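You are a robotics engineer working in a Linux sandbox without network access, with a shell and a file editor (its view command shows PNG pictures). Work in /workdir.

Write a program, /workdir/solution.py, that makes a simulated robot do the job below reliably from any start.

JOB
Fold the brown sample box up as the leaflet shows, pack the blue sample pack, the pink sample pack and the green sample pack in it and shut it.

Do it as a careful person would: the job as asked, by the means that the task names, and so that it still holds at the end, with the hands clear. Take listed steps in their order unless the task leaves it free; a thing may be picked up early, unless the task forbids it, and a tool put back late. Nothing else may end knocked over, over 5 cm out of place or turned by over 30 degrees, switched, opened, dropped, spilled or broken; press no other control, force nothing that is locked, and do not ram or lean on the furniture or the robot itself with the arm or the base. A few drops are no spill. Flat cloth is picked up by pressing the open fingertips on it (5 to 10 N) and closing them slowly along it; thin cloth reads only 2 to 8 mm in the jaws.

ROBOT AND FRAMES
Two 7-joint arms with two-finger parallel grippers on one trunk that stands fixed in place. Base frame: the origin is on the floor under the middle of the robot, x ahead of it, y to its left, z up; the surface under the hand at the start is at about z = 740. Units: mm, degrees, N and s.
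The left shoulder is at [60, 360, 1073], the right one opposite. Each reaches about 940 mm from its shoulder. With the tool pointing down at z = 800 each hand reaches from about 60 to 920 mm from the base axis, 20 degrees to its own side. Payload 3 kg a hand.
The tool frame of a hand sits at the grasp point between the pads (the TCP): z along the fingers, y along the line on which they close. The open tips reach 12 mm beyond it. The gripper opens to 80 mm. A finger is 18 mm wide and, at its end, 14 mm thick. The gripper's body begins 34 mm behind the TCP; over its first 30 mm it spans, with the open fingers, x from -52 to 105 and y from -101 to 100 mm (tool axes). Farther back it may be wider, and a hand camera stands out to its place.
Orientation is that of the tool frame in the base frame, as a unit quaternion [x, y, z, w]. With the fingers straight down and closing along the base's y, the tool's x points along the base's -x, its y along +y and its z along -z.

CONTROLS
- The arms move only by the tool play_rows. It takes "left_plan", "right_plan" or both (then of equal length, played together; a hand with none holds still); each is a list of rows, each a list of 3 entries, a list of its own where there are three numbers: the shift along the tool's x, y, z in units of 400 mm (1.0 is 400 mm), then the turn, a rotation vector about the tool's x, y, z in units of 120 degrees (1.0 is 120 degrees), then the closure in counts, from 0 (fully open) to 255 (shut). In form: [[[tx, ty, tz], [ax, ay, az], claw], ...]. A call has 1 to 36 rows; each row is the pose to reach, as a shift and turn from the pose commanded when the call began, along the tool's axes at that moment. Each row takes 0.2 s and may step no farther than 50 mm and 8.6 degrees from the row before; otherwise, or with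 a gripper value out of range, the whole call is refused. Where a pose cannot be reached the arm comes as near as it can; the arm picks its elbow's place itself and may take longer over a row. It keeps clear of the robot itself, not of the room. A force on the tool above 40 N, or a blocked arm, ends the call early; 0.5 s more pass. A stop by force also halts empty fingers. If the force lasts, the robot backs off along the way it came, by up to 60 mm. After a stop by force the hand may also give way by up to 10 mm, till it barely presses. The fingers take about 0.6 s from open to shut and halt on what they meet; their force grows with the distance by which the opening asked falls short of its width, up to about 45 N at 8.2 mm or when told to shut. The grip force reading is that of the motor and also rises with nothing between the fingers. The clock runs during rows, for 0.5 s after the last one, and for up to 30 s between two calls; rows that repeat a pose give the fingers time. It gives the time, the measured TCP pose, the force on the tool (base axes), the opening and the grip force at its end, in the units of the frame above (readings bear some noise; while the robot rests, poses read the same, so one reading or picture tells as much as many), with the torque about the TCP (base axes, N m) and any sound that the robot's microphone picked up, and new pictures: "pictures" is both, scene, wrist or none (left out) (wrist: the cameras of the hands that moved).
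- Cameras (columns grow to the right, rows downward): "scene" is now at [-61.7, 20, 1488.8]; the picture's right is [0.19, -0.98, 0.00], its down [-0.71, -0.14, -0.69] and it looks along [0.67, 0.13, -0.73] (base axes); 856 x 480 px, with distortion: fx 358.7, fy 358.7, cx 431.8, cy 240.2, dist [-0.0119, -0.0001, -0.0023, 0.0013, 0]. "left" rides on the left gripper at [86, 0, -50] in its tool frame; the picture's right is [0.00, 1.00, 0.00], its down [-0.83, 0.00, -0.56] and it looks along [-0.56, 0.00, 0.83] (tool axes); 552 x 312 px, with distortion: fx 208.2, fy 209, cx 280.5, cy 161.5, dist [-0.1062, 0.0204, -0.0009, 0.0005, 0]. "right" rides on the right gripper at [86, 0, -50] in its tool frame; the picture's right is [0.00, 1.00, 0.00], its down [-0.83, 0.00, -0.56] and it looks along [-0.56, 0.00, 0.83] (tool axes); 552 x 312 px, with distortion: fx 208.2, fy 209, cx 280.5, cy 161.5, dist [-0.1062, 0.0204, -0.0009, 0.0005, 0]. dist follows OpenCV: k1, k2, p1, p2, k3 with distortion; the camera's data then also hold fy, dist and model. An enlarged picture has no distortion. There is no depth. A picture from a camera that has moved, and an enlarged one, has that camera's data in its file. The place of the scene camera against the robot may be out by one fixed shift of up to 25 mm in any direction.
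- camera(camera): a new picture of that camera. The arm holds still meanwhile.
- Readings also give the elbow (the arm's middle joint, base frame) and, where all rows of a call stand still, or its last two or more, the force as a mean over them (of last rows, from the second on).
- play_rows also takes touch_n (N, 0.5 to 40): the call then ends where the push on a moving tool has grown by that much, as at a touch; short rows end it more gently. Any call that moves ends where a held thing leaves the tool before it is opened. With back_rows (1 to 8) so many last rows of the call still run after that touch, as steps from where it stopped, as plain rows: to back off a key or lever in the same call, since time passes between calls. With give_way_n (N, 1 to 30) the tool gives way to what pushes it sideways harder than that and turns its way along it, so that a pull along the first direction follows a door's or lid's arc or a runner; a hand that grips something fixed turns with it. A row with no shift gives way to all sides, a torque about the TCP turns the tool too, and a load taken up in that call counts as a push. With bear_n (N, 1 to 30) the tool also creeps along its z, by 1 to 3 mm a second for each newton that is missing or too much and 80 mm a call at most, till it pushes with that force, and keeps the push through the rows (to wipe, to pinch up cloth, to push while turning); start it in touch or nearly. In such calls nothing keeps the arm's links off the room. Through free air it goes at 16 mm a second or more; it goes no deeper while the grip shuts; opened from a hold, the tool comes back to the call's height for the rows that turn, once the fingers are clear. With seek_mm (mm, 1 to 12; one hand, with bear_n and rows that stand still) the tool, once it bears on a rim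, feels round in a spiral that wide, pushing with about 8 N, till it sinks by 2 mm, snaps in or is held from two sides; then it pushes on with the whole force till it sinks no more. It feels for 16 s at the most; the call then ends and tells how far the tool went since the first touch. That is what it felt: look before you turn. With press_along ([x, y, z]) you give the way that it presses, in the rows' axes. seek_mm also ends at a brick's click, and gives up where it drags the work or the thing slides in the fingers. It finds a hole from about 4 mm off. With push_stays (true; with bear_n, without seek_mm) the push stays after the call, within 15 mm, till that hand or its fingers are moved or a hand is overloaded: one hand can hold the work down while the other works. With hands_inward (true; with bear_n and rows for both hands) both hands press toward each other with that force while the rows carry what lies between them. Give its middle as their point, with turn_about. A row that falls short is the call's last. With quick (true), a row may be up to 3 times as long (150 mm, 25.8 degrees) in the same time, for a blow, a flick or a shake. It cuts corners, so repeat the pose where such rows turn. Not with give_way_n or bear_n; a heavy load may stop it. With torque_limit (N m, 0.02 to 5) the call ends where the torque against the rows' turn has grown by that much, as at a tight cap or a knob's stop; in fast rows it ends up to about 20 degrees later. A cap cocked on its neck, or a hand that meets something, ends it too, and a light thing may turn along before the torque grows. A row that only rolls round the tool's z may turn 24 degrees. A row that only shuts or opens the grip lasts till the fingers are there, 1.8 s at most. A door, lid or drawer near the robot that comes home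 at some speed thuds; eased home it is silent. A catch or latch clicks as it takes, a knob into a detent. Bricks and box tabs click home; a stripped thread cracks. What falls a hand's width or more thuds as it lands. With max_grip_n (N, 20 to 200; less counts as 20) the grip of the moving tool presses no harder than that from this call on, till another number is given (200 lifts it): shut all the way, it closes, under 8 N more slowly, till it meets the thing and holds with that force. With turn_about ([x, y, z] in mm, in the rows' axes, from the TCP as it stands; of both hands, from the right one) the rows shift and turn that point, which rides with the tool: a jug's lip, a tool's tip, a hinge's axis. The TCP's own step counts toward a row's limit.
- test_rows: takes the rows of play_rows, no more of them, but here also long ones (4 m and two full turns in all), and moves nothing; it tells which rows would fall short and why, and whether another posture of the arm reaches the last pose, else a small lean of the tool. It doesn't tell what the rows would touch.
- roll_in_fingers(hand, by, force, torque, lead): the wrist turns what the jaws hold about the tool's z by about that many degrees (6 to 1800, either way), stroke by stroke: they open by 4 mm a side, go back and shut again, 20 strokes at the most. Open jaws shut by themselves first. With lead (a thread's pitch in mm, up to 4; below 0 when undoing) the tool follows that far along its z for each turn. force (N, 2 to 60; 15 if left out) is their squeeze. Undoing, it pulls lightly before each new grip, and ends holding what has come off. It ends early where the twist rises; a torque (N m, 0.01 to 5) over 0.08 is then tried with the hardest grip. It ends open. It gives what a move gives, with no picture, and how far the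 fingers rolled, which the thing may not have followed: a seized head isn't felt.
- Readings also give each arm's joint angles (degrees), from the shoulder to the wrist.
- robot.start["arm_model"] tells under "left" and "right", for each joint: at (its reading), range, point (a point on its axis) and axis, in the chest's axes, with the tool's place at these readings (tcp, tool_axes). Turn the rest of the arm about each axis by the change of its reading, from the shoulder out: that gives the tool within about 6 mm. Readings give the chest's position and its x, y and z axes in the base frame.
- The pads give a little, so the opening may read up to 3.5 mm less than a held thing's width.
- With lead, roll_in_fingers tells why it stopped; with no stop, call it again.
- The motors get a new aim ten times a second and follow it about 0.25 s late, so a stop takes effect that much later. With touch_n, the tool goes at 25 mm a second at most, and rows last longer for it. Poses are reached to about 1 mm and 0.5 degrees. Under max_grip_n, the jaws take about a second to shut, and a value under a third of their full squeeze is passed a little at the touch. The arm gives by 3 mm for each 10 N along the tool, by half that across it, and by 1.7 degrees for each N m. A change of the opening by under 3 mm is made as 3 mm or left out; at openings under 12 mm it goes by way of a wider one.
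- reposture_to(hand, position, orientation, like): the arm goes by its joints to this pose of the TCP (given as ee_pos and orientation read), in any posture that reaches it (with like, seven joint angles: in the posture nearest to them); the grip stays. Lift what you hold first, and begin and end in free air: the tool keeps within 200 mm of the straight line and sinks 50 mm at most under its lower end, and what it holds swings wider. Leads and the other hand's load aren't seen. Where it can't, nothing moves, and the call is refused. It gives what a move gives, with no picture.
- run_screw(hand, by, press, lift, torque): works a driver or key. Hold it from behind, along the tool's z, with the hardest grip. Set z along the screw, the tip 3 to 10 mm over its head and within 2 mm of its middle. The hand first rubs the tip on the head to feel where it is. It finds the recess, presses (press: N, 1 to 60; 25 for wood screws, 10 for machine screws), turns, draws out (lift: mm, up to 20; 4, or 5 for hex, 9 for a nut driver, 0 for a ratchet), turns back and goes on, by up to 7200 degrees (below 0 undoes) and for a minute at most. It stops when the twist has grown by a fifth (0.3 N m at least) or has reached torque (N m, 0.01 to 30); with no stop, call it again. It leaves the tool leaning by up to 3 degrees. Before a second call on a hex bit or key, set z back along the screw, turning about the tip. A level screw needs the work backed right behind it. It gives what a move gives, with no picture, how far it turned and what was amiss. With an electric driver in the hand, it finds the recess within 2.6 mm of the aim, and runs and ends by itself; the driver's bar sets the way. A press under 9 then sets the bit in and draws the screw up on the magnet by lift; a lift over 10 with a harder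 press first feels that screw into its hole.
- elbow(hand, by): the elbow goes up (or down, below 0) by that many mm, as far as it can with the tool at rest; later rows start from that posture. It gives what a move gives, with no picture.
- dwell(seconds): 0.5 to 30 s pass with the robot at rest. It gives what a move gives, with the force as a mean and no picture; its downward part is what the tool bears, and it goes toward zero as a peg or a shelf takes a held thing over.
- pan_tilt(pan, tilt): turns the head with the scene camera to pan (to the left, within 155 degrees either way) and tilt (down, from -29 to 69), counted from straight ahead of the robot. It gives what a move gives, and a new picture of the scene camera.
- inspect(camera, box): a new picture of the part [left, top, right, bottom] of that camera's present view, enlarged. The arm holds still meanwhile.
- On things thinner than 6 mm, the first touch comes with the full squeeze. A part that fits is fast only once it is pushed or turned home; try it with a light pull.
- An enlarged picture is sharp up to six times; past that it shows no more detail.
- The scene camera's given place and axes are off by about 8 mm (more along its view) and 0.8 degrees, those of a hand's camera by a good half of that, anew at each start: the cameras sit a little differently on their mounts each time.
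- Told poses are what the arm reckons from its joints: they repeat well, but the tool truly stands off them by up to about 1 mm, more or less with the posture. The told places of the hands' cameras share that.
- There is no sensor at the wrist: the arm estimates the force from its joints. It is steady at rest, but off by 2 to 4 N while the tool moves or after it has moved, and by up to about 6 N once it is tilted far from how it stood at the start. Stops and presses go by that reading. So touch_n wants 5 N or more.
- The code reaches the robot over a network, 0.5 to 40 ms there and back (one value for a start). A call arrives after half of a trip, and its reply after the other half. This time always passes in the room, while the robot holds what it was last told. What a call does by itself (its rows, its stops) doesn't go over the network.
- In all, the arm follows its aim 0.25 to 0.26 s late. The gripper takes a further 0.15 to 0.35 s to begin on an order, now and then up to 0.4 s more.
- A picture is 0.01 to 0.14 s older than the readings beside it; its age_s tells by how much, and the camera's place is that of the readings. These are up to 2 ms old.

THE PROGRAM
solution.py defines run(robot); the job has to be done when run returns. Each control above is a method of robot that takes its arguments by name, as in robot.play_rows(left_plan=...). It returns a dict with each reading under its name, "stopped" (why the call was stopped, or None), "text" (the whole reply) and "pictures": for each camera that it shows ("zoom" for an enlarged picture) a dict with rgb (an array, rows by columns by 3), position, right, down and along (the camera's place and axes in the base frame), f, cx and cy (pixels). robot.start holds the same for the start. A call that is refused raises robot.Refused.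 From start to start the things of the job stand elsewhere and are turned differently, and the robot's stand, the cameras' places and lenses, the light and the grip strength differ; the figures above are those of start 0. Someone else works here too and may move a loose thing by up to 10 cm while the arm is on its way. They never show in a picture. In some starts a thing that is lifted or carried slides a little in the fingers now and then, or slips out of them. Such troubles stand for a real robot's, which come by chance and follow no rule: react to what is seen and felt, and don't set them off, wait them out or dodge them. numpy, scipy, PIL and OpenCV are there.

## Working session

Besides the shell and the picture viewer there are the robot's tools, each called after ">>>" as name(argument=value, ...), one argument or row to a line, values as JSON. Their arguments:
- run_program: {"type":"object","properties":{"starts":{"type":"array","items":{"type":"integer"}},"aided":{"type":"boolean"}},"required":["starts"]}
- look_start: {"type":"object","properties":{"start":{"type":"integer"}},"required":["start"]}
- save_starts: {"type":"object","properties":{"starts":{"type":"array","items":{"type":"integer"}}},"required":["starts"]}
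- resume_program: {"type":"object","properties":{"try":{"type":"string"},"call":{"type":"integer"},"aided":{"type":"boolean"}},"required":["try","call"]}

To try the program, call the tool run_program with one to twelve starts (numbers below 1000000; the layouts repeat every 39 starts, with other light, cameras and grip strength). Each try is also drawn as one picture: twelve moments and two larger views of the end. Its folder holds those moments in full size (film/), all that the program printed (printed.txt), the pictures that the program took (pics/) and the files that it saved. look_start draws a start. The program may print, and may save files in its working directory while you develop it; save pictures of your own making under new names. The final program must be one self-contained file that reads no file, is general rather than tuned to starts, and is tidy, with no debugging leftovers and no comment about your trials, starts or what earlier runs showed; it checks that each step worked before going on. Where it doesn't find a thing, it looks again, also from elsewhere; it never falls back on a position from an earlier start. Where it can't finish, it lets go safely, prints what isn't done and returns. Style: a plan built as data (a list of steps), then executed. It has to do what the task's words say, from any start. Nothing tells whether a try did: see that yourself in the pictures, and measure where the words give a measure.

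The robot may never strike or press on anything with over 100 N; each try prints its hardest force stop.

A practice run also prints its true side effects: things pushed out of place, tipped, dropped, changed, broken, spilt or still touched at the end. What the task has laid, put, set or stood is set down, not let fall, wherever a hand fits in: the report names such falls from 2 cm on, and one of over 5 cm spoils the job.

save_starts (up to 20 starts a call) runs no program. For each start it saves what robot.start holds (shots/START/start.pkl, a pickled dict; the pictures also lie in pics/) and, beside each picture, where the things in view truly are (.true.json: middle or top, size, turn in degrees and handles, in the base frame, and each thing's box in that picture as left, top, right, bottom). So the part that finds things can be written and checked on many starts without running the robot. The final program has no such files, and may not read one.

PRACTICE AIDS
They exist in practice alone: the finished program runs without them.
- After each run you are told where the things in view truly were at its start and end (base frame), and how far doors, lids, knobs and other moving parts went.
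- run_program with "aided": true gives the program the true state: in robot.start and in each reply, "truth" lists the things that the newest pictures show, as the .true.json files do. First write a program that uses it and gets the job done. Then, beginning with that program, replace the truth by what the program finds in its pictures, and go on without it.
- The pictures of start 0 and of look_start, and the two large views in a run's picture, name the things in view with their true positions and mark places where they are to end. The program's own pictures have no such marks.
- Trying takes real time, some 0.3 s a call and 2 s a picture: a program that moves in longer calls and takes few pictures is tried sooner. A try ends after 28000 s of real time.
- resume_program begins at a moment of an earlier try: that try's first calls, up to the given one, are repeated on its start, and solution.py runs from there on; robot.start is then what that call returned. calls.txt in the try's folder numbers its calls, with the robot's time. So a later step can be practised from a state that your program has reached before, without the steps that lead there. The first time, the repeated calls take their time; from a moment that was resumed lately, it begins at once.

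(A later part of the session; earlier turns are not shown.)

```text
truly, at the start (base frame, mm): brown sample box middle [516.0, -193.0, 741.0], turned 171.0 degrees; blue sample pack middle [345.0, 145.0, 749.0], turned 38.0 degrees; brown sample box inside top [516.0, -194.0, 743.0], turned 171.0 degrees; pink sample pack middle [436.0, 33.0, 749.0], turned -13.0 degrees; green sample pack middle [485.0, 132.0, 749.0], turned 93.0 degrees; brown sample box back wall middle [500.0, -297.0, 741.0], turned to -0.0 degrees (shut 90.0, open 0.0); brown sample box right side middle [402.0, -174.0, 741.0], turned to 0.0 degrees (shut 90.0, open 0.0); brown sample box right back ear middle [386.0, -278.0, 741.0], turned to 0.0 degrees (shut 90.0, open 0.0); brown sample box front wall middle [533.0, -88.0, 741.0], turned to -0.0 degrees (shut 90.0, open 0.0); brown sample box left side middle [631.0, -211.0, 741.0], turned to 0.0 degrees (shut 90.0, open 0.0); brown sample box left back ear middle [614.0, -315.0, 741.0], turned to 0.0 degrees (shut 90.0, open 0.0); brown sample box lid middle [484.0, -396.0, 741.0], turned to 0.0 degrees (shut 90.0, open 0.0); brown sample box right front ear middle [419.0, -68.0, 741.0], turned to -0.0 degrees (shut 90.0, open 0.0); brown sample box right lid wing middle [379.0, -383.0, 741.0], turned to 0.0 degrees (shut 90.0, open 0.0); brown sample box wall top middle [538.0, -61.0, 741.0], turned to -0.0 degrees (shut 90.0, open 0.0); brown sample box inner wall middle [542.0, -35.0, 741.0], turned to 0.0 degrees (shut 90.0, open 0.0)
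truly, at the end (base frame, mm): brown sample box middle [435.0, -36.0, 741.0], turned -180.0 degrees; blue sample pack middle [484.0, -35.0, 752.0], turned 90.0 degrees; brown sample box inside top [435.0, -38.0, 743.0], turned -180.0 degrees; pink sample pack middle [443.0, -37.0, 752.0], turned -90.0 degrees; green sample pack middle [396.0, -37.0, 752.0], turned 90.0 degrees; brown sample box back wall middle [435.0, -118.0, 766.0], turned to 87.6 degrees (shut 90.0, open 0.0); brown sample box left back ear middle [500.0, -114.0, 766.0], turned to 89.8 degrees (shut 90.0, open 0.0); brown sample box right back ear middle [370.0, -114.0, 766.0], turned to 89.8 degrees (shut 90.0, open 0.0)
truly, parts that move: brown sample box back wall turns from 90 (shut) to 0 (open) degrees: -0 at the start, -1.1 to 90.5 on the way, 87.6 at the end; brown sample box right side turns from 90 (shut) to 0 (open) degrees: 0 at the start, 0 to 136.7 on the way, 89.6 at the end; brown sample box right back ear turns from 90 (shut) to 0 (open) degrees: 0 at the start, -4.5 to 161.6 on the way, 89.8 at the end; brown sample box front wall turns from 90 (shut) to 0 (open) degrees: -0 at the start, -0.2 to 90.6 on the way, 89.6 at the end; brown sample box left side turns from 90 (shut) to 0 (open) degrees: 0 at the start, 0 to 138.1 on the way, 89.6 at the end; brown sample box left back ear turns from 90 (shut) to 0 (open) degrees: 0 at the start, -7.5 to 167.4 on the way, 89.8 at the end; brown sample box lid turns from 90 (shut) to 0 (open) degrees: 0 at the start, -0.7 to 94.9 on the way, 94.9 at the end; brown sample box right front ear turns from 90 (shut) to 0 (open) degrees: -0 at the start, -4.6 to 137.6 on the way, 89.6 at the end
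fold the back ears in: stopped in row 1 (left hand): the force on the tool passed its limit at 40 N (the readings are from after the stop); the commanded pose is now the measured one
roll the inner wall over: stopped in row 4 (left hand): the force on the tool passed its limit at 40 N (the readings are from after the stop); the commanded pose is now the measured one

start 42: the program ran to its end; ended at 698 s after 367 calls; force stops 0; side effects: none; picture: runs/071_start42/film.png
truly, at the start (base frame, mm): brown sample box middle [628.0, -247.0, 741.0], turned 162.0 degrees; blue sample pack middle [483.0, 98.0, 749.0], turned 145.0 degrees; brown sample box inside top [627.0, -248.0, 743.0], turned 162.0 degrees; pink sample pack middle [651.0, 172.0, 749.0], turned -127.0 degrees; green sample pack middle [713.0, 68.0, 749.0], turned -165.0 degrees; brown sample box right side middle [518.0, -210.0, 741.0], turned to 0.0 degrees (shut 90.0, open 0.0); brown sample box right back ear middle [485.0, -310.0, 741.0], turned to 0.0 degrees (shut 90.0, open 0.0); brown sample box right front ear middle [552.0, -108.0, 741.0], turned to -0.0 degrees (shut 90.0, open 0.0); brown sample box back wall middle [594.0, -347.0, 741.0], turned to -0.0 degrees (shut 90.0, open 0.0); brown sample box front wall middle [661.0, -146.0, 741.0], turned to -0.0 degrees (shut 90.0, open 0.0); brown sample box wall top middle [670.0, -120.0, 741.0], turned to -0.0 degrees (shut 90.0, open 0.0); brown sample box inner wall middle [678.0, -95.0, 741.0], turned to 0.0 degrees (shut 90.0, open 0.0); brown sample box right lid wing middle [461.0, -412.0, 741.0], turned to 0.0 degrees (shut 90.0, open 0.0); brown sample box left side middle [737.0, -283.0, 741.0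], turned to 0.0 degrees (shut 90.0, open 0.0); brown sample box lid middle [562.0, -442.0, 741.0], turned to 0.0 degrees (shut 90.0, open 0.0); brown sample box left back ear middle [704.0, -383.0, 741.0], turned to 0.0 degrees (shut 90.0, open 0.0)
truly, at the end (base frame, mm): brown sample box middle [578.0, -43.0, 741.0], turned 177.0 degrees; blue sample pack middle [627.0, -50.0, 752.0], turned 87.0 degrees; pink sample pack middle [587.0, -48.0, 752.0], turned -93.0 degrees; green sample pack middle [537.0, -44.0, 752.0], turned -93.0 degrees; brown sample box back wall middle [574.0, -125.0, 766.0], turned to 88.0 degrees (shut 90.0, open 0.0); brown sample box left back ear middle [639.0, -124.0, 766.0], turned to 89.4 degrees (shut 90.0, open 0.0)
truly, parts that move: brown sample box right side turns from 90 (shut) to 0 (open) degrees: 0 at the start, 0 to 137.2 on the way, 89.5 at the end; brown sample box right back ear turns from 90 (shut) to 0 (open) degrees: 0 at the start, -5.5 to 166.8 on the way, 89.8 at the end; brown sample box right front ear turns from 90 (shut) to 0 (open) degrees: -0 at the start, -5.6 to 137 on the way, 89.6 at the end; brown sample box back wall turns from 90 (shut) to 0 (open) degrees: -0 at the start, -0.4 to 90.5 on the way, 88 at the end; brown sample box front wall turns from 90 (shut) to 0 (open) degrees: -0 at the start, -0.8 to 90.8 on the way, 89.4 at the end; brown sample box wall top turns from 90 (shut) to 0 (open) degrees: -0 at the start, -0.3 to 87.8 on the way, 84.6 at the end; brown sample box inner wall turns from 90 (shut) to 0 (open) degrees: 0 at the start, -0.1 to 112.9 on the way, 95.4 at the end; brown sample box right lid wing turns from 90 (shut) to 0 (open) degrees: 0 at the start, 0 to 156.2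 on the way, 90 at the end

start 43: the program ran to its end; ended at 680 s after 366 calls; force stops 1, the hardest at 40 N; side effects: none; picture: runs/071_start43/film.png
truly, at the start (base frame, mm): brown sample box middle [626.0, -77.0, 741.0], turned 152.0 degrees; blue sample pack middle [537.0, 165.0, 749.0], turned 73.0 degrees; brown sample box inside top [625.0, -79.0, 743.0], turned 152.0 degrees; pink sample pack middle [747.0, 150.0, 749.0], turned -96.0 degrees; green sample pack middle [786.0, 324.0, 749.0], turned 57.0 degrees; brown sample box right back ear middle [475.0, -116.0, 741.0], turned to 0.0 degrees (shut 90.0, open 0.0); brown sample box back wall middle [576.0, -170.0, 741.0], turned to -0.0 degrees (shut 90.0, open 0.0); brown sample box right side middle [524.0, -23.0, 741.0], turned to 0.0 degrees (shut 90.0, open 0.0); brown sample box right lid wing middle [434.0, -212.0, 741.0], turned to 0.0 degrees (shut 90.0, open 0.0); brown sample box lid middle [529.0, -259.0, 741.0], turned to 0.0 degrees (shut 90.0, open 0.0); brown sample box left back ear middle [678.0, -224.0, 741.0], turned to 0.0 degrees (shut 90.0, open 0.0); brown sample box right front ear middle [575.0, 72.0, 741.0], turned to -0.0 degrees (shut 90.0, open 0.0); brown sample box front wall middle [676.0, 16.0, 741.0], turned to -0.0 degrees (shut 90.0, open 0.0); brown sample box left side middle [728.0, -132.0, 741.0], turned to 0.0 degrees (shut 90.0, open 0.0); brown sample box left lid wing middle [620.0, -312.0, 741.0], turned to 0.0 degrees (shut 90.0, open 0.0); brown sample box lid flap middle [484.0, -344.0, 741.0], turned to 0.0 degrees (shut 90.0, open 0.0)
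truly, at the end (base frame, mm): brown sample box middle [571.0, -41.0, 741.0], turned 177.0 degrees; blue sample pack middle [620.0, -46.0, 752.0], turned 87.0 degrees; pink sample pack middle [580.0, -46.0, 752.0], turned -93.0 degrees; green sample pack middle [529.0, -44.0, 752.0], turned 86.0 degrees; brown sample box right back ear middle [503.0, -117.0, 766.0], turned to 89.6 degrees (shut 90.0, open 0.0); brown sample box back wall middle [568.0, -124.0, 766.0], turned to 87.7 degrees (shut 90.0, open 0.0); brown sample box left back ear middle [632.0, -123.0, 766.0], turned to 89.4 degrees (shut 90.0, open 0.0)
truly, parts that move: brown sample box right back ear turns from 90 (shut) to 0 (open) degrees: 0 at the start, -5.4 to 168.7 on the way, 89.6 at the end; brown sample box back wall turns from 90 (shut) to 0 (open) degrees: -0 at the start, -0.7 to 90.6 on the way, 87.7 at the end; brown sample box right side turns from 90 (shut) to 0 (open) degrees: 0 at the start, 0 to 137.1 on the way, 89.6 at the end; brown sample box right lid wing turns from 90 (shut) to 0 (open) degrees: 0 at the start, 0 to 156.8 on the way, 90.1 at the end; brown sample box lid turns from 90 (shut) to 0 (open) degrees: 0 at the start, -0.6 to 94.8 on the way, 94.8 at the end; brown sample box left back ear turns from 90 (shut) to 0 (open) degrees: 0 at the start, -6.3 to 161.4 on the way, 89.4 at the end; brown sample box right front ear turns from 90 (shut) to 0 (open) degrees: -0 at the start, -5.4 to 137.5 on the way, 89.6 at the end; brown sample box front wall turns from 90 (shut) to 0 (open) degrees: -0 at the start, -0.8 to 90.8 on the way, 89.4 at the end
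fold the near side up: stopped in row 2 (right hand): the force on the tool passed its limit at 40 N (the readings are from after the stop); the commanded pose is now the measured one

start 44: the program ran to its end; ended at 665 s after 348 calls; force stops 2, the hardest at 40 N; side effects: none; picture: runs/071_start44/film.png
truly, at the start (base frame, mm): brown sample box middle [666.0, -47.0, 741.0], turned -163.0 degrees; blue sample pack middle [526.0, 204.0, 749.0], turned -141.0 degrees; brown sample box inside top [666.0, -49.0, 743.0], turned -163.0 degrees; pink sample pack middle [645.0, 331.0, 749.0], turned 164.0 degrees; green sample pack middle [768.0, 338.0, 749.0], turned 123.0 degrees; brown sample box right side middle [556.0, -82.0, 741.0], turned to 0.0 degrees (shut 90.0, open 0.0); brown sample box right back ear middle [587.0, -182.0, 741.0], turned to 0.0 degrees (shut 90.0, open 0.0); brown sample box right front ear middle [524.0, 20.0, 741.0], turned to -0.0 degrees (shut 90.0, open 0.0); brown sample box right lid wing middle [628.0, -279.0, 741.0], turned to 0.0 degrees (shut 90.0, open 0.0); brown sample box back wall middle [698.0, -148.0, 741.0], turned to -0.0 degrees (shut 90.0, open 0.0); brown sample box inner wall middle [618.0, 105.0, 741.0], turned to 0.0 degrees (shut 90.0, open 0.0); brown sample box front wall middle [634.0, 54.0, 741.0], turned to -0.0 degrees (shut 90.0, open 0.0); brown sample box wall top middle [626.0, 80.0, 741.0], turned to -0.0 degrees (shut 90.0, open 0.0); brown sample box lid middle [728.0, -244.0, 741.0], turned to 0.0 degrees (shut 90.0, open 0.0); brown sample box left side middle [776.0, -13.0, 741.0], turned to 0.0 degrees (shut 90.0, open 0.0); brown sample box left back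 ear middle [808.0, -113.0, 741.0], turned to 0.0 degrees (shut 90.0, open 0.0)
truly, at the end (base frame, mm): brown sample box middle [577.0, -45.0, 741.0], turned 177.0 degrees; blue sample pack middle [627.0, -50.0, 752.0], turned -93.0 degrees; brown sample box inside top [577.0, -47.0, 743.0], turned 177.0 degrees; pink sample pack middle [586.0, -50.0, 752.0], turned 87.0 degrees; green sample pack middle [535.0, -46.0, 752.0], turned 87.0 degrees; brown sample box back wall middle [573.0, -128.0, 766.0], turned to 87.5 degrees (shut 90.0, open 0.0); brown sample box left back ear middle [638.0, -126.0, 766.0], turned to 89.6 degrees (shut 90.0, open 0.0)
truly, parts that move: brown sample box right side turns from 90 (shut) to 0 (open) degrees: 0 at the start, 0 to 135.6 on the way, 89.6 at the end; brown sample box right back ear turns from 90 (shut) to 0 (open) degrees: 0 at the start, -2.4 to 166.1 on the way, 89.6 at the end; brown sample box right front ear turns from 90 (shut) to 0 (open) degrees: -0 at the start, -2.4 to 137.5 on the way, 89.6 at the end; brown sample box right lid wing turns from 90 (shut) to 0 (open) degrees: 0 at the start, 0 to 158.6 on the way, 91.1 at the end; brown sample box back wall turns from 90 (shut) to 0 (open) degrees: -0 at the start, -0.1 to 90.5 on the way, 87.5 at the end; brown sample box inner wall turns from 90 (shut) to 0 (open) degrees: 0 at the start, 0 to 112.9 on the way, 95.3 at the end; brown sample box front wall turns from 90 (shut) to 0 (open) degrees: -0 at the start, -0.4 to 90.8 on the way, 89.4 at the end; brown sample box wall top turns from 90 (shut) to 0 (open) degrees: -0 at the start, -0.3 to 87.8 on the way, 83.8 at the end
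fold the flap up: stopped in row 5 (right hand): the force on the tool passed its limit at 40 N (the readings are from after the stop); the commanded pose is now the measured one

start 47: the program ran to its end; ended at 777 s after 425 calls; force stops 2, the hardest at 40 N; side effects: none; picture: runs/071_start47/film.png
truly, at the start (base frame, mm): brown sample box middle [636.0, -311.0, 741.0], turned -173.0 degrees; blue sample pack middle [631.0, -17.0, 749.0], turned -118.0 degrees; brown sample box inside top [636.0, -313.0, 743.0], turned -173.0 degrees; pink sample pack middle [511.0, 15.0, 749.0], turned -89.0 degrees; green sample pack middle [779.0, 63.0, 749.0], turned 17.0 degrees; brown sample box right side middle [521.0, -325.0, 741.0], turned to 0.0 degrees (shut 90.0, open 0.0); brown sample box right back ear middle [534.0, -429.0, 741.0], turned to 0.0 degrees (shut 90.0, open 0.0); brown sample box back wall middle [649.0, -416.0, 741.0], turned to -0.0 degrees (shut 90.0, open 0.0); brown sample box right front ear middle [508.0, -218.0, 741.0], turned to -0.0 degrees (shut 90.0, open 0.0); brown sample box right lid wing middle [557.0, -532.0, 741.0], turned to 0.0 degrees (shut 90.0, open 0.0); brown sample box front wall middle [623.0, -206.0, 741.0], turned to -0.0 degrees (shut 90.0, open 0.0); brown sample box lid middle [661.0, -516.0, 741.0], turned to 0.0 degrees (shut 90.0, open 0.0); brown sample box wall top middle [620.0, -179.0, 741.0], turned to -0.0 degrees (shut 90.0, open 0.0); brown sample box inner wall middle [616.0, -152.0, 741.0], turned to 0.0 degrees (shut 90.0, open 0.0); brown sample box left side middle [751.0, -297.0, 741.0], turned to 0.0 degrees (shut 90.0, open 0.0); brown sample box left back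 ear middle [763.0, -401.0, 741.0], turned to 0.0 degrees (shut 90.0, open 0.0)
truly, at the end (base frame, mm): brown sample box middle [567.0, -37.0, 741.0], turned 180.0 degrees; blue sample pack middle [617.0, -38.0, 752.0], turned -91.0 degrees; pink sample pack middle [576.0, -38.0, 752.0], turned -91.0 degrees; green sample pack middle [525.0, -39.0, 752.0], turned 90.0 degrees; brown sample box right back ear middle [503.0, -115.0, 766.0], turned to 89.7 degrees (shut 90.0, open 0.0); brown sample box back wall middle [567.0, -119.0, 766.0], turned to 87.5 degrees (shut 90.0, open 0.0); brown sample box left back ear middle [632.0, -115.0, 766.0], turned to 89.6 degrees (shut 90.0, open 0.0)
truly, parts that move: brown sample box right side turns from 90 (shut) to 0 (open) degrees: 0 at the start, 0 to 136.8 on the way, 89.5 at the end; brown sample box right back ear turns from 90 (shut) to 0 (open) degrees: 0 at the start, -4.8 to 168.9 on the way, 89.7 at the end; brown sample box back wall turns from 90 (shut) to 0 (open) degrees: -0 at the start, -0.4 to 90.5 on the way, 87.5 at the end; brown sample box right front ear turns from 90 (shut) to 0 (open) degrees: -0 at the start, -4.8 to 136.8 on the way, 89.6 at the end; brown sample box right lid wing turns from 90 (shut) to 0 (open) degrees: 0 at the start, 0 to 153.9 on the way, 88.7 at the end; brown sample box front wall turns from 90 (shut) to 0 (open) degrees: -0 at the start, -0.9 to 90.8 on the way, 89.5 at the end; brown sample box lid turns from 90 (shut) to 0 (open) degrees: 0 at the start, -0.7 to 94.3 on the way, 94.3 at the end; brown sample box wall top turns from 90 (shut) to 0 (open) degrees: -0 at the start, -0.3 to 82.9 on the way, 80 at the end
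roll the inner wall over: stopped in row 4 (left hand): the force on the tool passed its limit at 40 N (the readings are from after the stop); the commanded pose is now the measured one
fold the flap up: stopped in row 4 (right hand): the force on the tool passed its limit at 40 N (the readings are from after the stop); the commanded pose is now the measured one

start 51: the program ran to its end; ended at 714 s after 374 calls; force stops 0; side effects: none; picture: runs/071_start51/film.png
truly, at the start (base frame, mm): brown sample box middle [650.0, -188.0, 741.0], turned -160.0 degrees; blue sample pack middle [573.0, 111.0, 749.0], turned 28.0 degrees; brown sample box inside top [651.0, -190.0, 743.0], turned -160.0 degrees; pink sample pack middle [867.0, 14.0, 749.0], turned -115.0 degrees; green sample pack middle [760.0, 50.0, 749.0], turned -77.0 degrees; brown sample box right side middle [541.0, -228.0, 741.0], turned to 0.0 degrees (shut 90.0, open 0.0); brown sample box right back ear middle [578.0, -327.0, 741.0], turned to 0.0 degrees (shut 90.0, open 0.0); brown sample box right front ear middle [504.0, -127.0, 741.0], turned to -0.0 degrees (shut 90.0, open 0.0); brown sample box back wall middle [687.0, -287.0, 741.0], turned to -0.0 degrees (shut 90.0, open 0.0); brown sample box right lid wing middle [624.0, -421.0, 741.0], turned to 0.0 degrees (shut 90.0, open 0.0); brown sample box front wall middle [613.0, -89.0, 741.0], turned to -0.0 degrees (shut 90.0, open 0.0); brown sample box inner wall middle [594.0, -38.0, 741.0], turned to 0.0 degrees (shut 90.0, open 0.0); brown sample box wall top middle [604.0, -63.0, 741.0], turned to -0.0 degrees (shut 90.0, open 0.0); brown sample box left front ear middle [721.0, -47.0, 741.0],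 turned to -0.0 degrees (shut 90.0, open 0.0); brown sample box lid middle [722.0, -381.0, 741.0], turned to 0.0 degrees (shut 90.0, open 0.0); brown sample box left side middle [758.0, -148.0, 741.0], turned to 0.0 degrees (shut 90.0, open 0.0)
truly, at the end (base frame, mm): brown sample box middle [605.0, -38.0, 741.0], turned 180.0 degrees; blue sample pack middle [653.0, -39.0, 752.0], turned 89.0 degrees; pink sample pack middle [613.0, -40.0, 752.0], turned -91.0 degrees; green sample pack middle [565.0, -39.0, 752.0], turned -90.0 degrees; brown sample box right back ear middle [540.0, -117.0, 766.0], turned to 89.4 degrees (shut 90.0, open 0.0); brown sample box back wall middle [605.0, -121.0, 766.0], turned to 87.9 degrees (shut 90.0, open 0.0)
truly, parts that move: brown sample box right side turns from 90 (shut) to 0 (open) degrees: 0 at the start, 0 to 137.5 on the way, 89.6 at the end; brown sample box right back ear turns from 90 (shut) to 0 (open) degrees: 0 at the start, -6.2 to 162.1 on the way, 89.4 at the end; brown sample box right front ear turns from 90 (shut) to 0 (open) degrees: -0 at the start, -6.2 to 137 on the way, 89.6 at the end; brown sample box back wall turns from 90 (shut) to 0 (open) degrees: -0 at the start, -0.4 to 90.5 on the way, 87.9 at the end; brown sample box right lid wing turns from 90 (shut) to 0 (open) degrees: 0 at the start, -1.9 to 159.3 on the way, 91.9 at the end; brown sample box front wall turns from 90 (shut) to 0 (open) degrees: -0 at the start, -0.2 to 90.8 on the way, 89.4 at the end; brown sample box inner wall turns from 90 (shut) to 0 (open) degrees: 0 at the start, -0.2 to 110.6 on the way, 94.3 at the end; brown sample box wall top turns from 90 (shut) to 0 (open) degrees: -0 at the start, -0.5 to 87.9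 on the way, 84.8 at the end

start 62: the program ran to its end; ended at 697 s after 365 calls; force stops 0; side effects: none; picture: runs/071_start62/film.png
truly, at the start (base frame, mm): brown sample box middle [606.0, -230.0, 741.0], turned 148.0 degrees; blue sample pack middle [509.0, 83.0, 749.0], turned 91.0 degrees; brown sample box inside top [605.0, -232.0, 743.0], turned 148.0 degrees; pink sample pack middle [620.0, 50.0, 749.0], turned -121.0 degrees; green sample pack middle [854.0, 30.0, 749.0], turned 40.0 degrees; brown sample box back wall middle [551.0, -321.0, 741.0], turned to -0.0 degrees (shut 90.0, open 0.0); brown sample box lid middle [498.0, -406.0, 741.0], turned to -0.0 degrees (shut 90.0, open 0.0); brown sample box right back ear middle [453.0, -260.0, 741.0], turned to 0.0 degrees (shut 90.0, open 0.0); brown sample box right lid wing middle [407.0, -354.0, 741.0], turned to 0.0 degrees (shut 90.0, open 0.0); brown sample box left lid wing middle [586.0, -464.0, 741.0], turned to 0.0 degrees (shut 90.0, open 0.0); brown sample box left back ear middle [649.0, -381.0, 741.0], turned to 0.0 degrees (shut 90.0, open 0.0); brown sample box lid flap middle [448.0, -488.0, 741.0], turned to 0.0 degrees (shut 90.0, open 0.0); brown sample box right side middle [508.0, -170.0, 741.0], turned to 0.0 degrees (shut 90.0, open 0.0); brown sample box left side middle [705.0, -291.0, 741.0], turned to 0.0 degrees (shut 90.0, open 0.0); brown sample box front wall middle [661.0, -140.0, 741.0], turned to -0.0 degrees (shut 90.0, open 0.0); brown sample box right front ear middle [564.0, -78.0, 741.0], turned to -0.0 degrees (shut 90.0, open 0.0)
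truly, at the end (base frame, mm): brown sample box middle [579.0, -45.0, 741.0], turned 180.0 degrees; blue sample pack middle [628.0, -49.0, 752.0], turned 90.0 degrees; pink sample pack middle [588.0, -48.0, 752.0], turned -90.0 degrees; green sample pack middle [538.0, -48.0, 752.0], turned 90.0 degrees; brown sample box right back ear middle [514.0, -123.0, 766.0], turned to 89.6 degrees (shut 90.0, open 0.0); brown sample box back wall middle [579.0, -127.0, 766.0], turned to 87.5 degrees (shut 90.0, open 0.0); brown sample box left back ear middle [644.0, -123.0, 766.0], turned to 89.6 degrees (shut 90.0, open 0.0)
truly, parts that move: brown sample box back wall turns from 90 (shut) to 0 (open) degrees: -0 at the start, -3 to 90.5 on the way, 87.5 at the end; brown sample box lid turns from 90 (shut) to 0 (open) degrees: -0 at the start, -0.7 to 94.9 on the way, 94.9 at the end; brown sample box right back ear turns from 90 (shut) to 0 (open) degrees: 0 at the start, -5.6 to 165.3 on the way, 89.6 at the end; brown sample box right lid wing turns from 90 (shut) to 0 (open) degrees: 0 at the start, 0 to 155.9 on the way, 89.5 at the end; brown sample box left lid wing turns from 90 (shut) to 0 (open) degrees: 0 at the start, 0 to 158.2 on the way, 90.7 at the end; brown sample box left back ear turns from 90 (shut) to 0 (open) degrees: 0 at the start, -5.2 to 165.3 on the way, 89.6 at the end; brown sample box lid flap turns from 90 (shut) to 0 (open) degrees: 0 at the start, 0 to 104.1 on the way, 84.8 at the end; brown sample box right side turns from 90 (shut) to 0 (open) degrees: 0 at the start, 0 to 137.2 on the way, 89.6 at the end

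start 66: the program ran to its end; ended at 748 s after 408 calls; force stops 2, the hardest at 40 N; side effects: none; picture: runs/071_start66/film.png
truly, at the start (base frame, mm): brown sample box middle [638.0, -328.0, 741.0], turned 161.0 degrees; blue sample pack middle [656.0, 39.0, 749.0], turned -91.0 degrees; brown sample box inside top [637.0, -330.0, 743.0], turned 161.0 degrees; pink sample pack middle [698.0, -74.0, 749.0], turned -2.0 degrees; green sample pack middle [474.0, -155.0, 749.0], turned -8.0 degrees; brown sample box right lid wing middle [470.0, -492.0, 741.0], turned to 0.0 degrees (shut 90.0, open 0.0); brown sample box lid middle [571.0, -523.0, 741.0], turned to 0.0 degrees (shut 90.0, open 0.0); brown sample box right back ear middle [494.0, -390.0, 741.0], turned to 0.0 degrees (shut 90.0, open 0.0); brown sample box lid flap middle [540.0, -614.0, 741.0], turned to 0.0 degrees (shut 90.0, open 0.0); brown sample box back wall middle [603.0, -428.0, 741.0], turned to -0.0 degrees (shut 90.0, open 0.0); brown sample box left lid wing middle [670.0, -560.0, 741.0], turned to 0.0 degrees (shut 90.0, open 0.0); brown sample box right side middle [528.0, -291.0, 741.0], turned to 0.0 degrees (shut 90.0, open 0.0); brown sample box right front ear middle [564.0, -189.0, 741.0], turned to -0.0 degrees (shut 90.0, open 0.0); brown sample box left back ear middle [713.0, -465.0, 741.0], turned to 0.0 degrees (shut 90.0, open 0.0); brown sample box inner wall middle [690.0, -177.0, 741.0], turned to 0.0 degrees (shut 90.0, open 0.0); brown sample box left side middle [747.0, -366.0, 741.0], turned to 0.0 degrees (shut 90.0, open 0.0)
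truly, at the end (base frame, mm): brown sample box middle [575.0, -47.0, 741.0], turned 178.0 degrees; blue sample pack middle [624.0, -53.0, 752.0], turned -92.0 degrees; pink sample pack middle [584.0, -53.0, 752.0], turned 88.0 degrees; green sample pack middle [533.0, -49.0, 752.0], turned 88.0 degrees; brown sample box right back ear middle [507.0, -123.0, 766.0], turned to 89.6 degrees (shut 90.0, open 0.0); brown sample box back wall middle [572.0, -129.0, 766.0], turned to 90.1 degrees (shut 90.0, open 0.0); brown sample box left back ear middle [636.0, -128.0, 766.0], turned to 89.6 degrees (shut 90.0, open 0.0)
truly, parts that move: brown sample box right lid wing turns from 90 (shut) to 0 (open) degrees: 0 at the start, 0 to 156.2 on the way, 90.2 at the end; brown sample box lid turns from 90 (shut) to 0 (open) degrees: 0 at the start, -0.7 to 92.4 on the way, 92.4 at the end; brown sample box right back ear turns from 90 (shut) to 0 (open) degrees: 0 at the start, -5.4 to 166.8 on the way, 89.6 at the end; brown sample box lid flap turns from 90 (shut) to 0 (open) degrees: 0 at the start, 0 to 115.7 on the way, 87.9 at the end; brown sample box back wall turns from 90 (shut) to 0 (open) degrees: -0 at the start, -0.2 to 90.5 on the way, 90.1 at the end; brown sample box left lid wing turns from 90 (shut) to 0 (open) degrees: 0 at the start, 0 to 158.8 on the way, 91.6 at the end; brown sample box right side turns from 90 (shut) to 0 (open) degrees: 0 at the start, 0 to 137.1 on the way, 89.4 at the end; brown sample box right front ear turns from 90 (shut) to 0 (open) degrees: -0 at the start, -5.4 to 137.8 on the way, 89.6 at the end
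fold the near side up: stopped in row 3 (right hand): the force on the tool passed its limit at 40 N (the readings are from after the stop); the commanded pose is now the measured one
fold the near side up: stopped in row 2 (right hand): the force on the tool passed its limit at 40 N (the readings are from after the stop); the commanded pose is now the measured one

start 69: the program ran to its end; ended at 660 s after 346 calls; force stops 1, the hardest at 40 N; side effects: none; picture: runs/071_start69/film.png
truly, at the start (base frame, mm): brown sample box middle [572.0, -144.0, 741.0], turned 167.0 degrees; blue sample pack middle [436.0, 266.0, 749.0], turned 95.0 degrees; brown sample box inside top [572.0, -146.0, 743.0], turned 167.0 degrees; pink sample pack middle [534.0, 168.0, 749.0], turned -6.0 degrees; green sample pack middle [673.0, 185.0, 749.0], turned -92.0 degrees; brown sample box right back ear middle [437.0, -221.0, 741.0], turned to 0.0 degrees (shut 90.0, open 0.0); brown sample box back wall middle [549.0, -247.0, 741.0], turned to -0.0 degrees (shut 90.0, open 0.0); brown sample box right side middle [460.0, -119.0, 741.0], turned to 0.0 degrees (shut 90.0, open 0.0); brown sample box right lid wing middle [423.0, -325.0, 741.0], turned to 0.0 degrees (shut 90.0, open 0.0); brown sample box inner wall middle [608.0, 12.0, 741.0], turned to 0.0 degrees (shut 90.0, open 0.0); brown sample box lid middle [527.0, -345.0, 741.0], turned to 0.0 degrees (shut 90.0, open 0.0); brown sample box wall top middle [602.0, -14.0, 741.0], turned to -0.0 degrees (shut 90.0, open 0.0); brown sample box left back ear middle [662.0, -272.0, 741.0], turned to 0.0 degrees (shut 90.0, open 0.0); brown sample box front wall middle [596.0, -41.0, 741.0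], turned to -0.0 degrees (shut 90.0, open 0.0); brown sample box right front ear middle [483.0, -14.0, 741.0], turned to -0.0 degrees (shut 90.0, open 0.0); brown sample box left lid wing middle [629.0, -372.0, 741.0], turned to 0.0 degrees (shut 90.0, open 0.0)
truly, at the end (base frame, mm): brown sample box middle [528.0, -41.0, 741.0], turned 177.0 degrees; blue sample pack middle [576.0, -47.0, 752.0], turned 87.0 degrees; brown sample box inside top [528.0, -43.0, 743.0], turned 177.0 degrees; pink sample pack middle [535.0, -47.0, 752.0], turned 87.0 degrees; green sample pack middle [486.0, -43.0, 752.0], turned -93.0 degrees; brown sample box back wall middle [524.0, -123.0, 766.0], turned to 87.6 degrees (shut 90.0, open 0.0); brown sample box left back ear middle [589.0, -122.0, 766.0], turned to 89.4 degrees (shut 90.0, open 0.0)
truly, parts that move: brown sample box right back ear turns from 90 (shut) to 0 (open) degrees: 0 at the start, -5.6 to 167 on the way, 89.8 at the end; brown sample box back wall turns from 90 (shut) to 0 (open) degrees: -0 at the start, -1.2 to 90.5 on the way, 87.6 at the end; brown sample box right side turns from 90 (shut) to 0 (open) degrees: 0 at the start, 0 to 137.3 on the way, 89.6 at the end; brown sample box right lid wing turns from 90 (shut) to 0 (open) degrees: 0 at the start, 0 to 156.2 on the way, 89.6 at the end; brown sample box inner wall turns from 90 (shut) to 0 (open) degrees: 0 at the start, 0 to 112.9 on the way, 94.9 at the end; brown sample box lid turns from 90 (shut) to 0 (open) degrees: 0 at the start, -0.7 to 94.8 on the way, 94.8 at the end; brown sample box wall top turns from 90 (shut) to 0 (open) degrees: -0 at the start, -0.3 to 88 on the way, 84.2 at the end; brown sample box left back ear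 turns from 90 (shut) to 0 (open) degrees: 0 at the start, -5.2 to 163.4 on the way, 89.4 at the end
fold the flap up: stopped in row 5 (right hand): the force on the tool passed its limit at 40 N (the readings are from after the stop); the commanded pose is now the measured one
```

```bash
cd /workdir && ./S 071 | cut -c1-210
```

```text
== 071_start40 edge 534 left 400 station 614 -40 box(727,-223,174)   b(148,-403,9,69) p(15,-413,9,73) g(-81,-475,9,-74) err(-2.1,-0.6,-0.1)
   72 t118 fold the far side up TROUBLE the fingertip has slipped off the edge
   89 t148 fold the far side up #2 <- box(612,-38,179) NS78 err(-2.6,-1.0,-0.1)
   104 t182 fold the front ears in TROUBLE stopped in row 5 (right hand): the force on the tool passed its limit at 40 N (the readings are from a
   121 t212 fold the front ears in #2 <- box(629,-61,184) NS78 FS71 FFE70 err(-2.2,-0.9,0.1) FS+8 FFE-5
   250 t494 NEED# put the blank back <- box(632,-66,182) NBE90 FBE88 FW89 WT88 IW92 NW90 FW92 err(-2.4,-0.5,-0.3)
   last: 384 t722 shut the lid  box(643,-39,179) FW89 WT84 IW95 NW89 FW92 F85 BW88 L94  b(-51,-2,12,-86) p(-10,3,12,-86) g(45,4,12,-90) err(-2.5,-1.0,0.4) F-20 end 403
== 071_start42 edge 390 left 352 station 570 -40 box(628,-247,162)   b(245,-283,9,-17) p(108,-406,9,71) g(17,-326,9,33) err(-0.6,-1.0,-0.6)
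   last: 349 t658 shut the lid  box(578,-43,177) FW89 WT85 IW95 NW90 FW91 F85 BW88 L94  b(-49,4,12,-90) p(-9,5,12,-90) g(41,3,12,-90) err(0.4,-1.0,0.1) end 367
== 071_start43 edge 438 left 500 station 570 -40 box(626,-77,152)   b(192,-172,9,-79) p(-0,-257,9,-68) g(47,-429,9,85) err(-1.5,-1.2,-0.1)
   62 t89 fold the near side up TROUBLE stopped in row 2 (right hand): the force on the tool passed its limit at 40 N (the readings are from a
   78 t114 fold the near side up #2 <- box(627,-79,152)  err(-1.2,-1.1,-0.1)
   last: 347 t640 shut the lid  box(571,-41,177) FW89 WT84 IW95 NW90 FW91 F85 BW88 L95  b(-49,2,12,-90) p(-9,5,12,-90) g(42,5,12,89) err(-1.0,-1.2,0.3) F-9 end 366
== 071_start44 edge 438 left 500 station 570 -40 box(666,-47,197)   b(60,-281,9,22) p(-90,-368,9,-33) g(-210,-338,9,-74) err(0.6,-2.1,0.3)
   214 t430 fold the flap up TROUBLE stopped in row 5 (right hand): the force on the tool passed its limit at 40 N (the readings are from a
   225 t449 fold the flap up #2 <- box(575,-44,178) NBE88 FBE88 FW89 WT88 IW92 NW92 FW92 err(0.0,-1.1,-0.3)
   last: 329 t625 shut the lid  box(577,-45,177) FW89 WT84 IW95 NW91 FW91 F85 BW88 L95  b(-50,2,12,-90) p(-9,5,12,-90) g(42,3,12,-90) err(-0.1,-1.2,0.1) F-5 L-4 end 348
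== 071_start45 edge 386 left 300 station 531 -45 box(572,-347,216)   b(-147,-237,9,51) p(-408,-193,9,-39) g(-220,-155,9,-48) err(-0.6,-0.2,0.1)
   216 t419 fold the far wing up TROUBLE the fingertip has slipped off the edge
   233 t450 fold the far wing up #2 <- box(531,-46,177) NBE89 FBE86 FW89 WT88 IW92 NW90 err(-3.1,0.5,0.5)
   329 t626 make room for the green pack TROUBLE the fingers met something beside the pink pack
   338 t640 make room for the green pack #2 <- box(532,-49,176) NBE88 FBE86 FW89 WT85 IW94 NW90 FW91 F55 BW37 err(-2.8,0.2,0.2)  b(-33,2,12,-90) p(28,5,12,-90) g(-107,-265,9,-86)
   last: 374 t698 shut the lid  box(527,-46,176) FW89 WT85 IW94 NW90 FW91 F85 BW88 L95  b(-47,3,12,-90) p(-7,5,12,-90) g(44,3,12,-90) err(-2.5,0.9,0.2) L-5 end 392
== 071_start47 edge 390 left 352 station 567 -40 box(636,-311,187)   b(-31,-292,9,55) p(84,-339,9,84) g(-188,-354,9,10) err(0.1,-0.6,0.1)
   88 t129 NEED# bring the blank within reach <- box(636,-311,187)  err(0.1,-0.6,0.1)
   201 t359 roll the inner wall over TROUBLE stopped in row 4 (left hand): the force on the tool passed its limit at 40 N (the readings are from af
   277 t523 fold the flap up TROUBLE stopped in row 4 (right hand): the force on the tool passed its limit at 40 N (the readings are from a
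   292 t547 fold the flap up #2 <- box(576,-44,175) NBE89 FBE87 FW89 WT83 IW96 NW89 FW90 err(-0.1,0.8,-0.0)
   last: 406 t739 shut the lid  box(567,-37,180) FW90 WT80 IW99 NW89 FW90 F85 BW88 L94  b(-50,1,12,89) p(-9,1,12,89) g(42,2,12,-90) err(-0.2,1.0,0.1) F-20 end 425
== 071_start51 edge 490 left 352 station 570 -40 box(650,-188,200)   b(-30,-307,9,8) p(-273,-116,9,45) g(-185,-186,9,83) err(2.1,-0.4,0.1)
   last: 355 t675 shut the lid  box(605,-38,180) FW89 WT85 IW94 NW92 FW91 F85 BW88 L95  b(-48,1,12,89) p(-8,2,12,89) g(40,1,12,-90) err(2.5,-0.2,-0.4) F-4 L-5 end 374
== 071_start54 edge 246 left 404 station 435 -40 box(516,-193,171)   b(222,-307,9,47) p(114,-211,9,-4) g(81,-316,9,-78) err(2.0,1.8,-0.4)
   143 t248 fold the back ears in TROUBLE stopped in row 1 (left hand): the force on the tool passed its limit at 40 N (the readings are from af
   166 t289 fold the back ears in #2 <- box(441,-43,178) NS79 FS78 NFE80 FFE80 FBE79 err(1.8,2.2,-0.6)
   195 t341 roll the inner wall over TROUBLE stopped in row 4 (left hand): the force on the tool passed its limit at 40 N (the readings are from af
   last: 381 t692 shut the lid  box(435,-36,180) FW90 WT77 IW102 NW91 FW92 F85 BW88 L95  b(-49,-1,12,-90) p(-8,1,12,-90) g(39,1,12,-90) err(2.2,2.5,-0.3) F-5 end 399
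== 071_start62 edge 438 left 348 station 570 -40 box(606,-230,148)   b(248,-214,9,-57) p(137,-245,9,-89) g(-73,-352,9,72) err(1.0,-2.0,0.5)
   last: 346 t657 shut the lid  box(579,-45,180) FW89 WT85 IW94 NW90 FW91 F85 BW88 L95  b(-49,4,12,-90) p(-9,3,12,-90) g(41,3,12,-90) err(0.5,-1.1,-0.2) L-5 end 365
== 071_start64 edge 434 left 348 station 570 -40 box(572,-233,179)   b(73,-347,9,-61) p(-216,-256,9,80) g(-97,-302,9,-55) err(-1.4,-1.9,-0.0)
   106 t180 fold the front ears in TROUBLE stopped in row 5 (right hand): the force on the tool passed its limit at 40 N (the readings are from a
   123 t210 fold the front ears in #2 <- box(582,-56,184) NS78 FS72 FFE68 err(-0.9,-2.2,0.1) FS+8 FFE-6
   213 t398 press the back ears in #2 <- box(582,-62,182) NBE82 FBE86 FW89 WT88 IW92 err(-1.5,-1.6,0.2)
   259 t502 NEED# put the blank back <- box(590,-64,180) NBE90 FBE86 FW89 WT87 IW92 NW90 FW92 err(-1.4,-1.5,0.3)
   last: 384 t718 shut the lid  box(568,-41,181) FW89 WT84 IW95 NW90 FW91 F85 BW88 L94  b(-51,3,12,-89) p(-10,7,12,-89) g(43,2,12,89) err(-1.2,-1.6,-0.5) F-5 L-4 end 403
== 071_start66 edge 394 left 296 station 567 -49 box(638,-328,161)   b(102,-353,9,-72) p(26,-260,9,17) g(211,-110,9,11) err(0.2,-2.6,0.1)
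   77 t110 fold the near side up TROUBLE stopped in row 3 (right hand): the force on the tool passed its limit at 40 N (the readings are from a
   93 t136 fold the near side up #2 <- box(639,-329,161)  err(0.8,-2.6,0.1)
   93 t136 fold the near side up #2 <- box(639,- TROUBLE stopped in row 2 (right hand): the force on the tool passed its limit at 40 N (the readings are from a
   110 t163 fold the near side up #3 <- box(642,-330,161)  err(0.6,-2.0,-0.0)
   last: 389 t709 shut the lid  box(575,-47,178) FW89 WT84 IW95 NW90 FW92 F88 BW90 L92  b(-49,4,12,-90) p(-9,6,12,-90) g(42,3,12,-90) err(-0.6,-1.8,0.1) end 408
== 071_start69 edge 342 left 452 station 523 -40 box(572,-144,167)   b(225,-369,9,-72) p(107,-295,9,7) g(-24,-343,9,-79) err(0.1,-0.4,0.0)
   213 t427 fold the flap up TROUBLE stopped in row 5 (right hand): the force on the tool passed its limit at 40 N (the readings are from a
   224 t446 fold the flap up #2 <- box(529,-43,178) NBE88 FBE87 FW89 WT88 IW91 NW90 FW92 err(0.2,-0.2,-0.7)
   last: 328 t621 shut the lid  box(528,-41,177) FW89 WT84 IW95 NW90 FW91 F85 BW88 L95  b(-48,3,12,-90) p(-7,6,12,-90) g(42,4,12,-90) err(-0.2,0.2,-0.1) L-5 end 346
```

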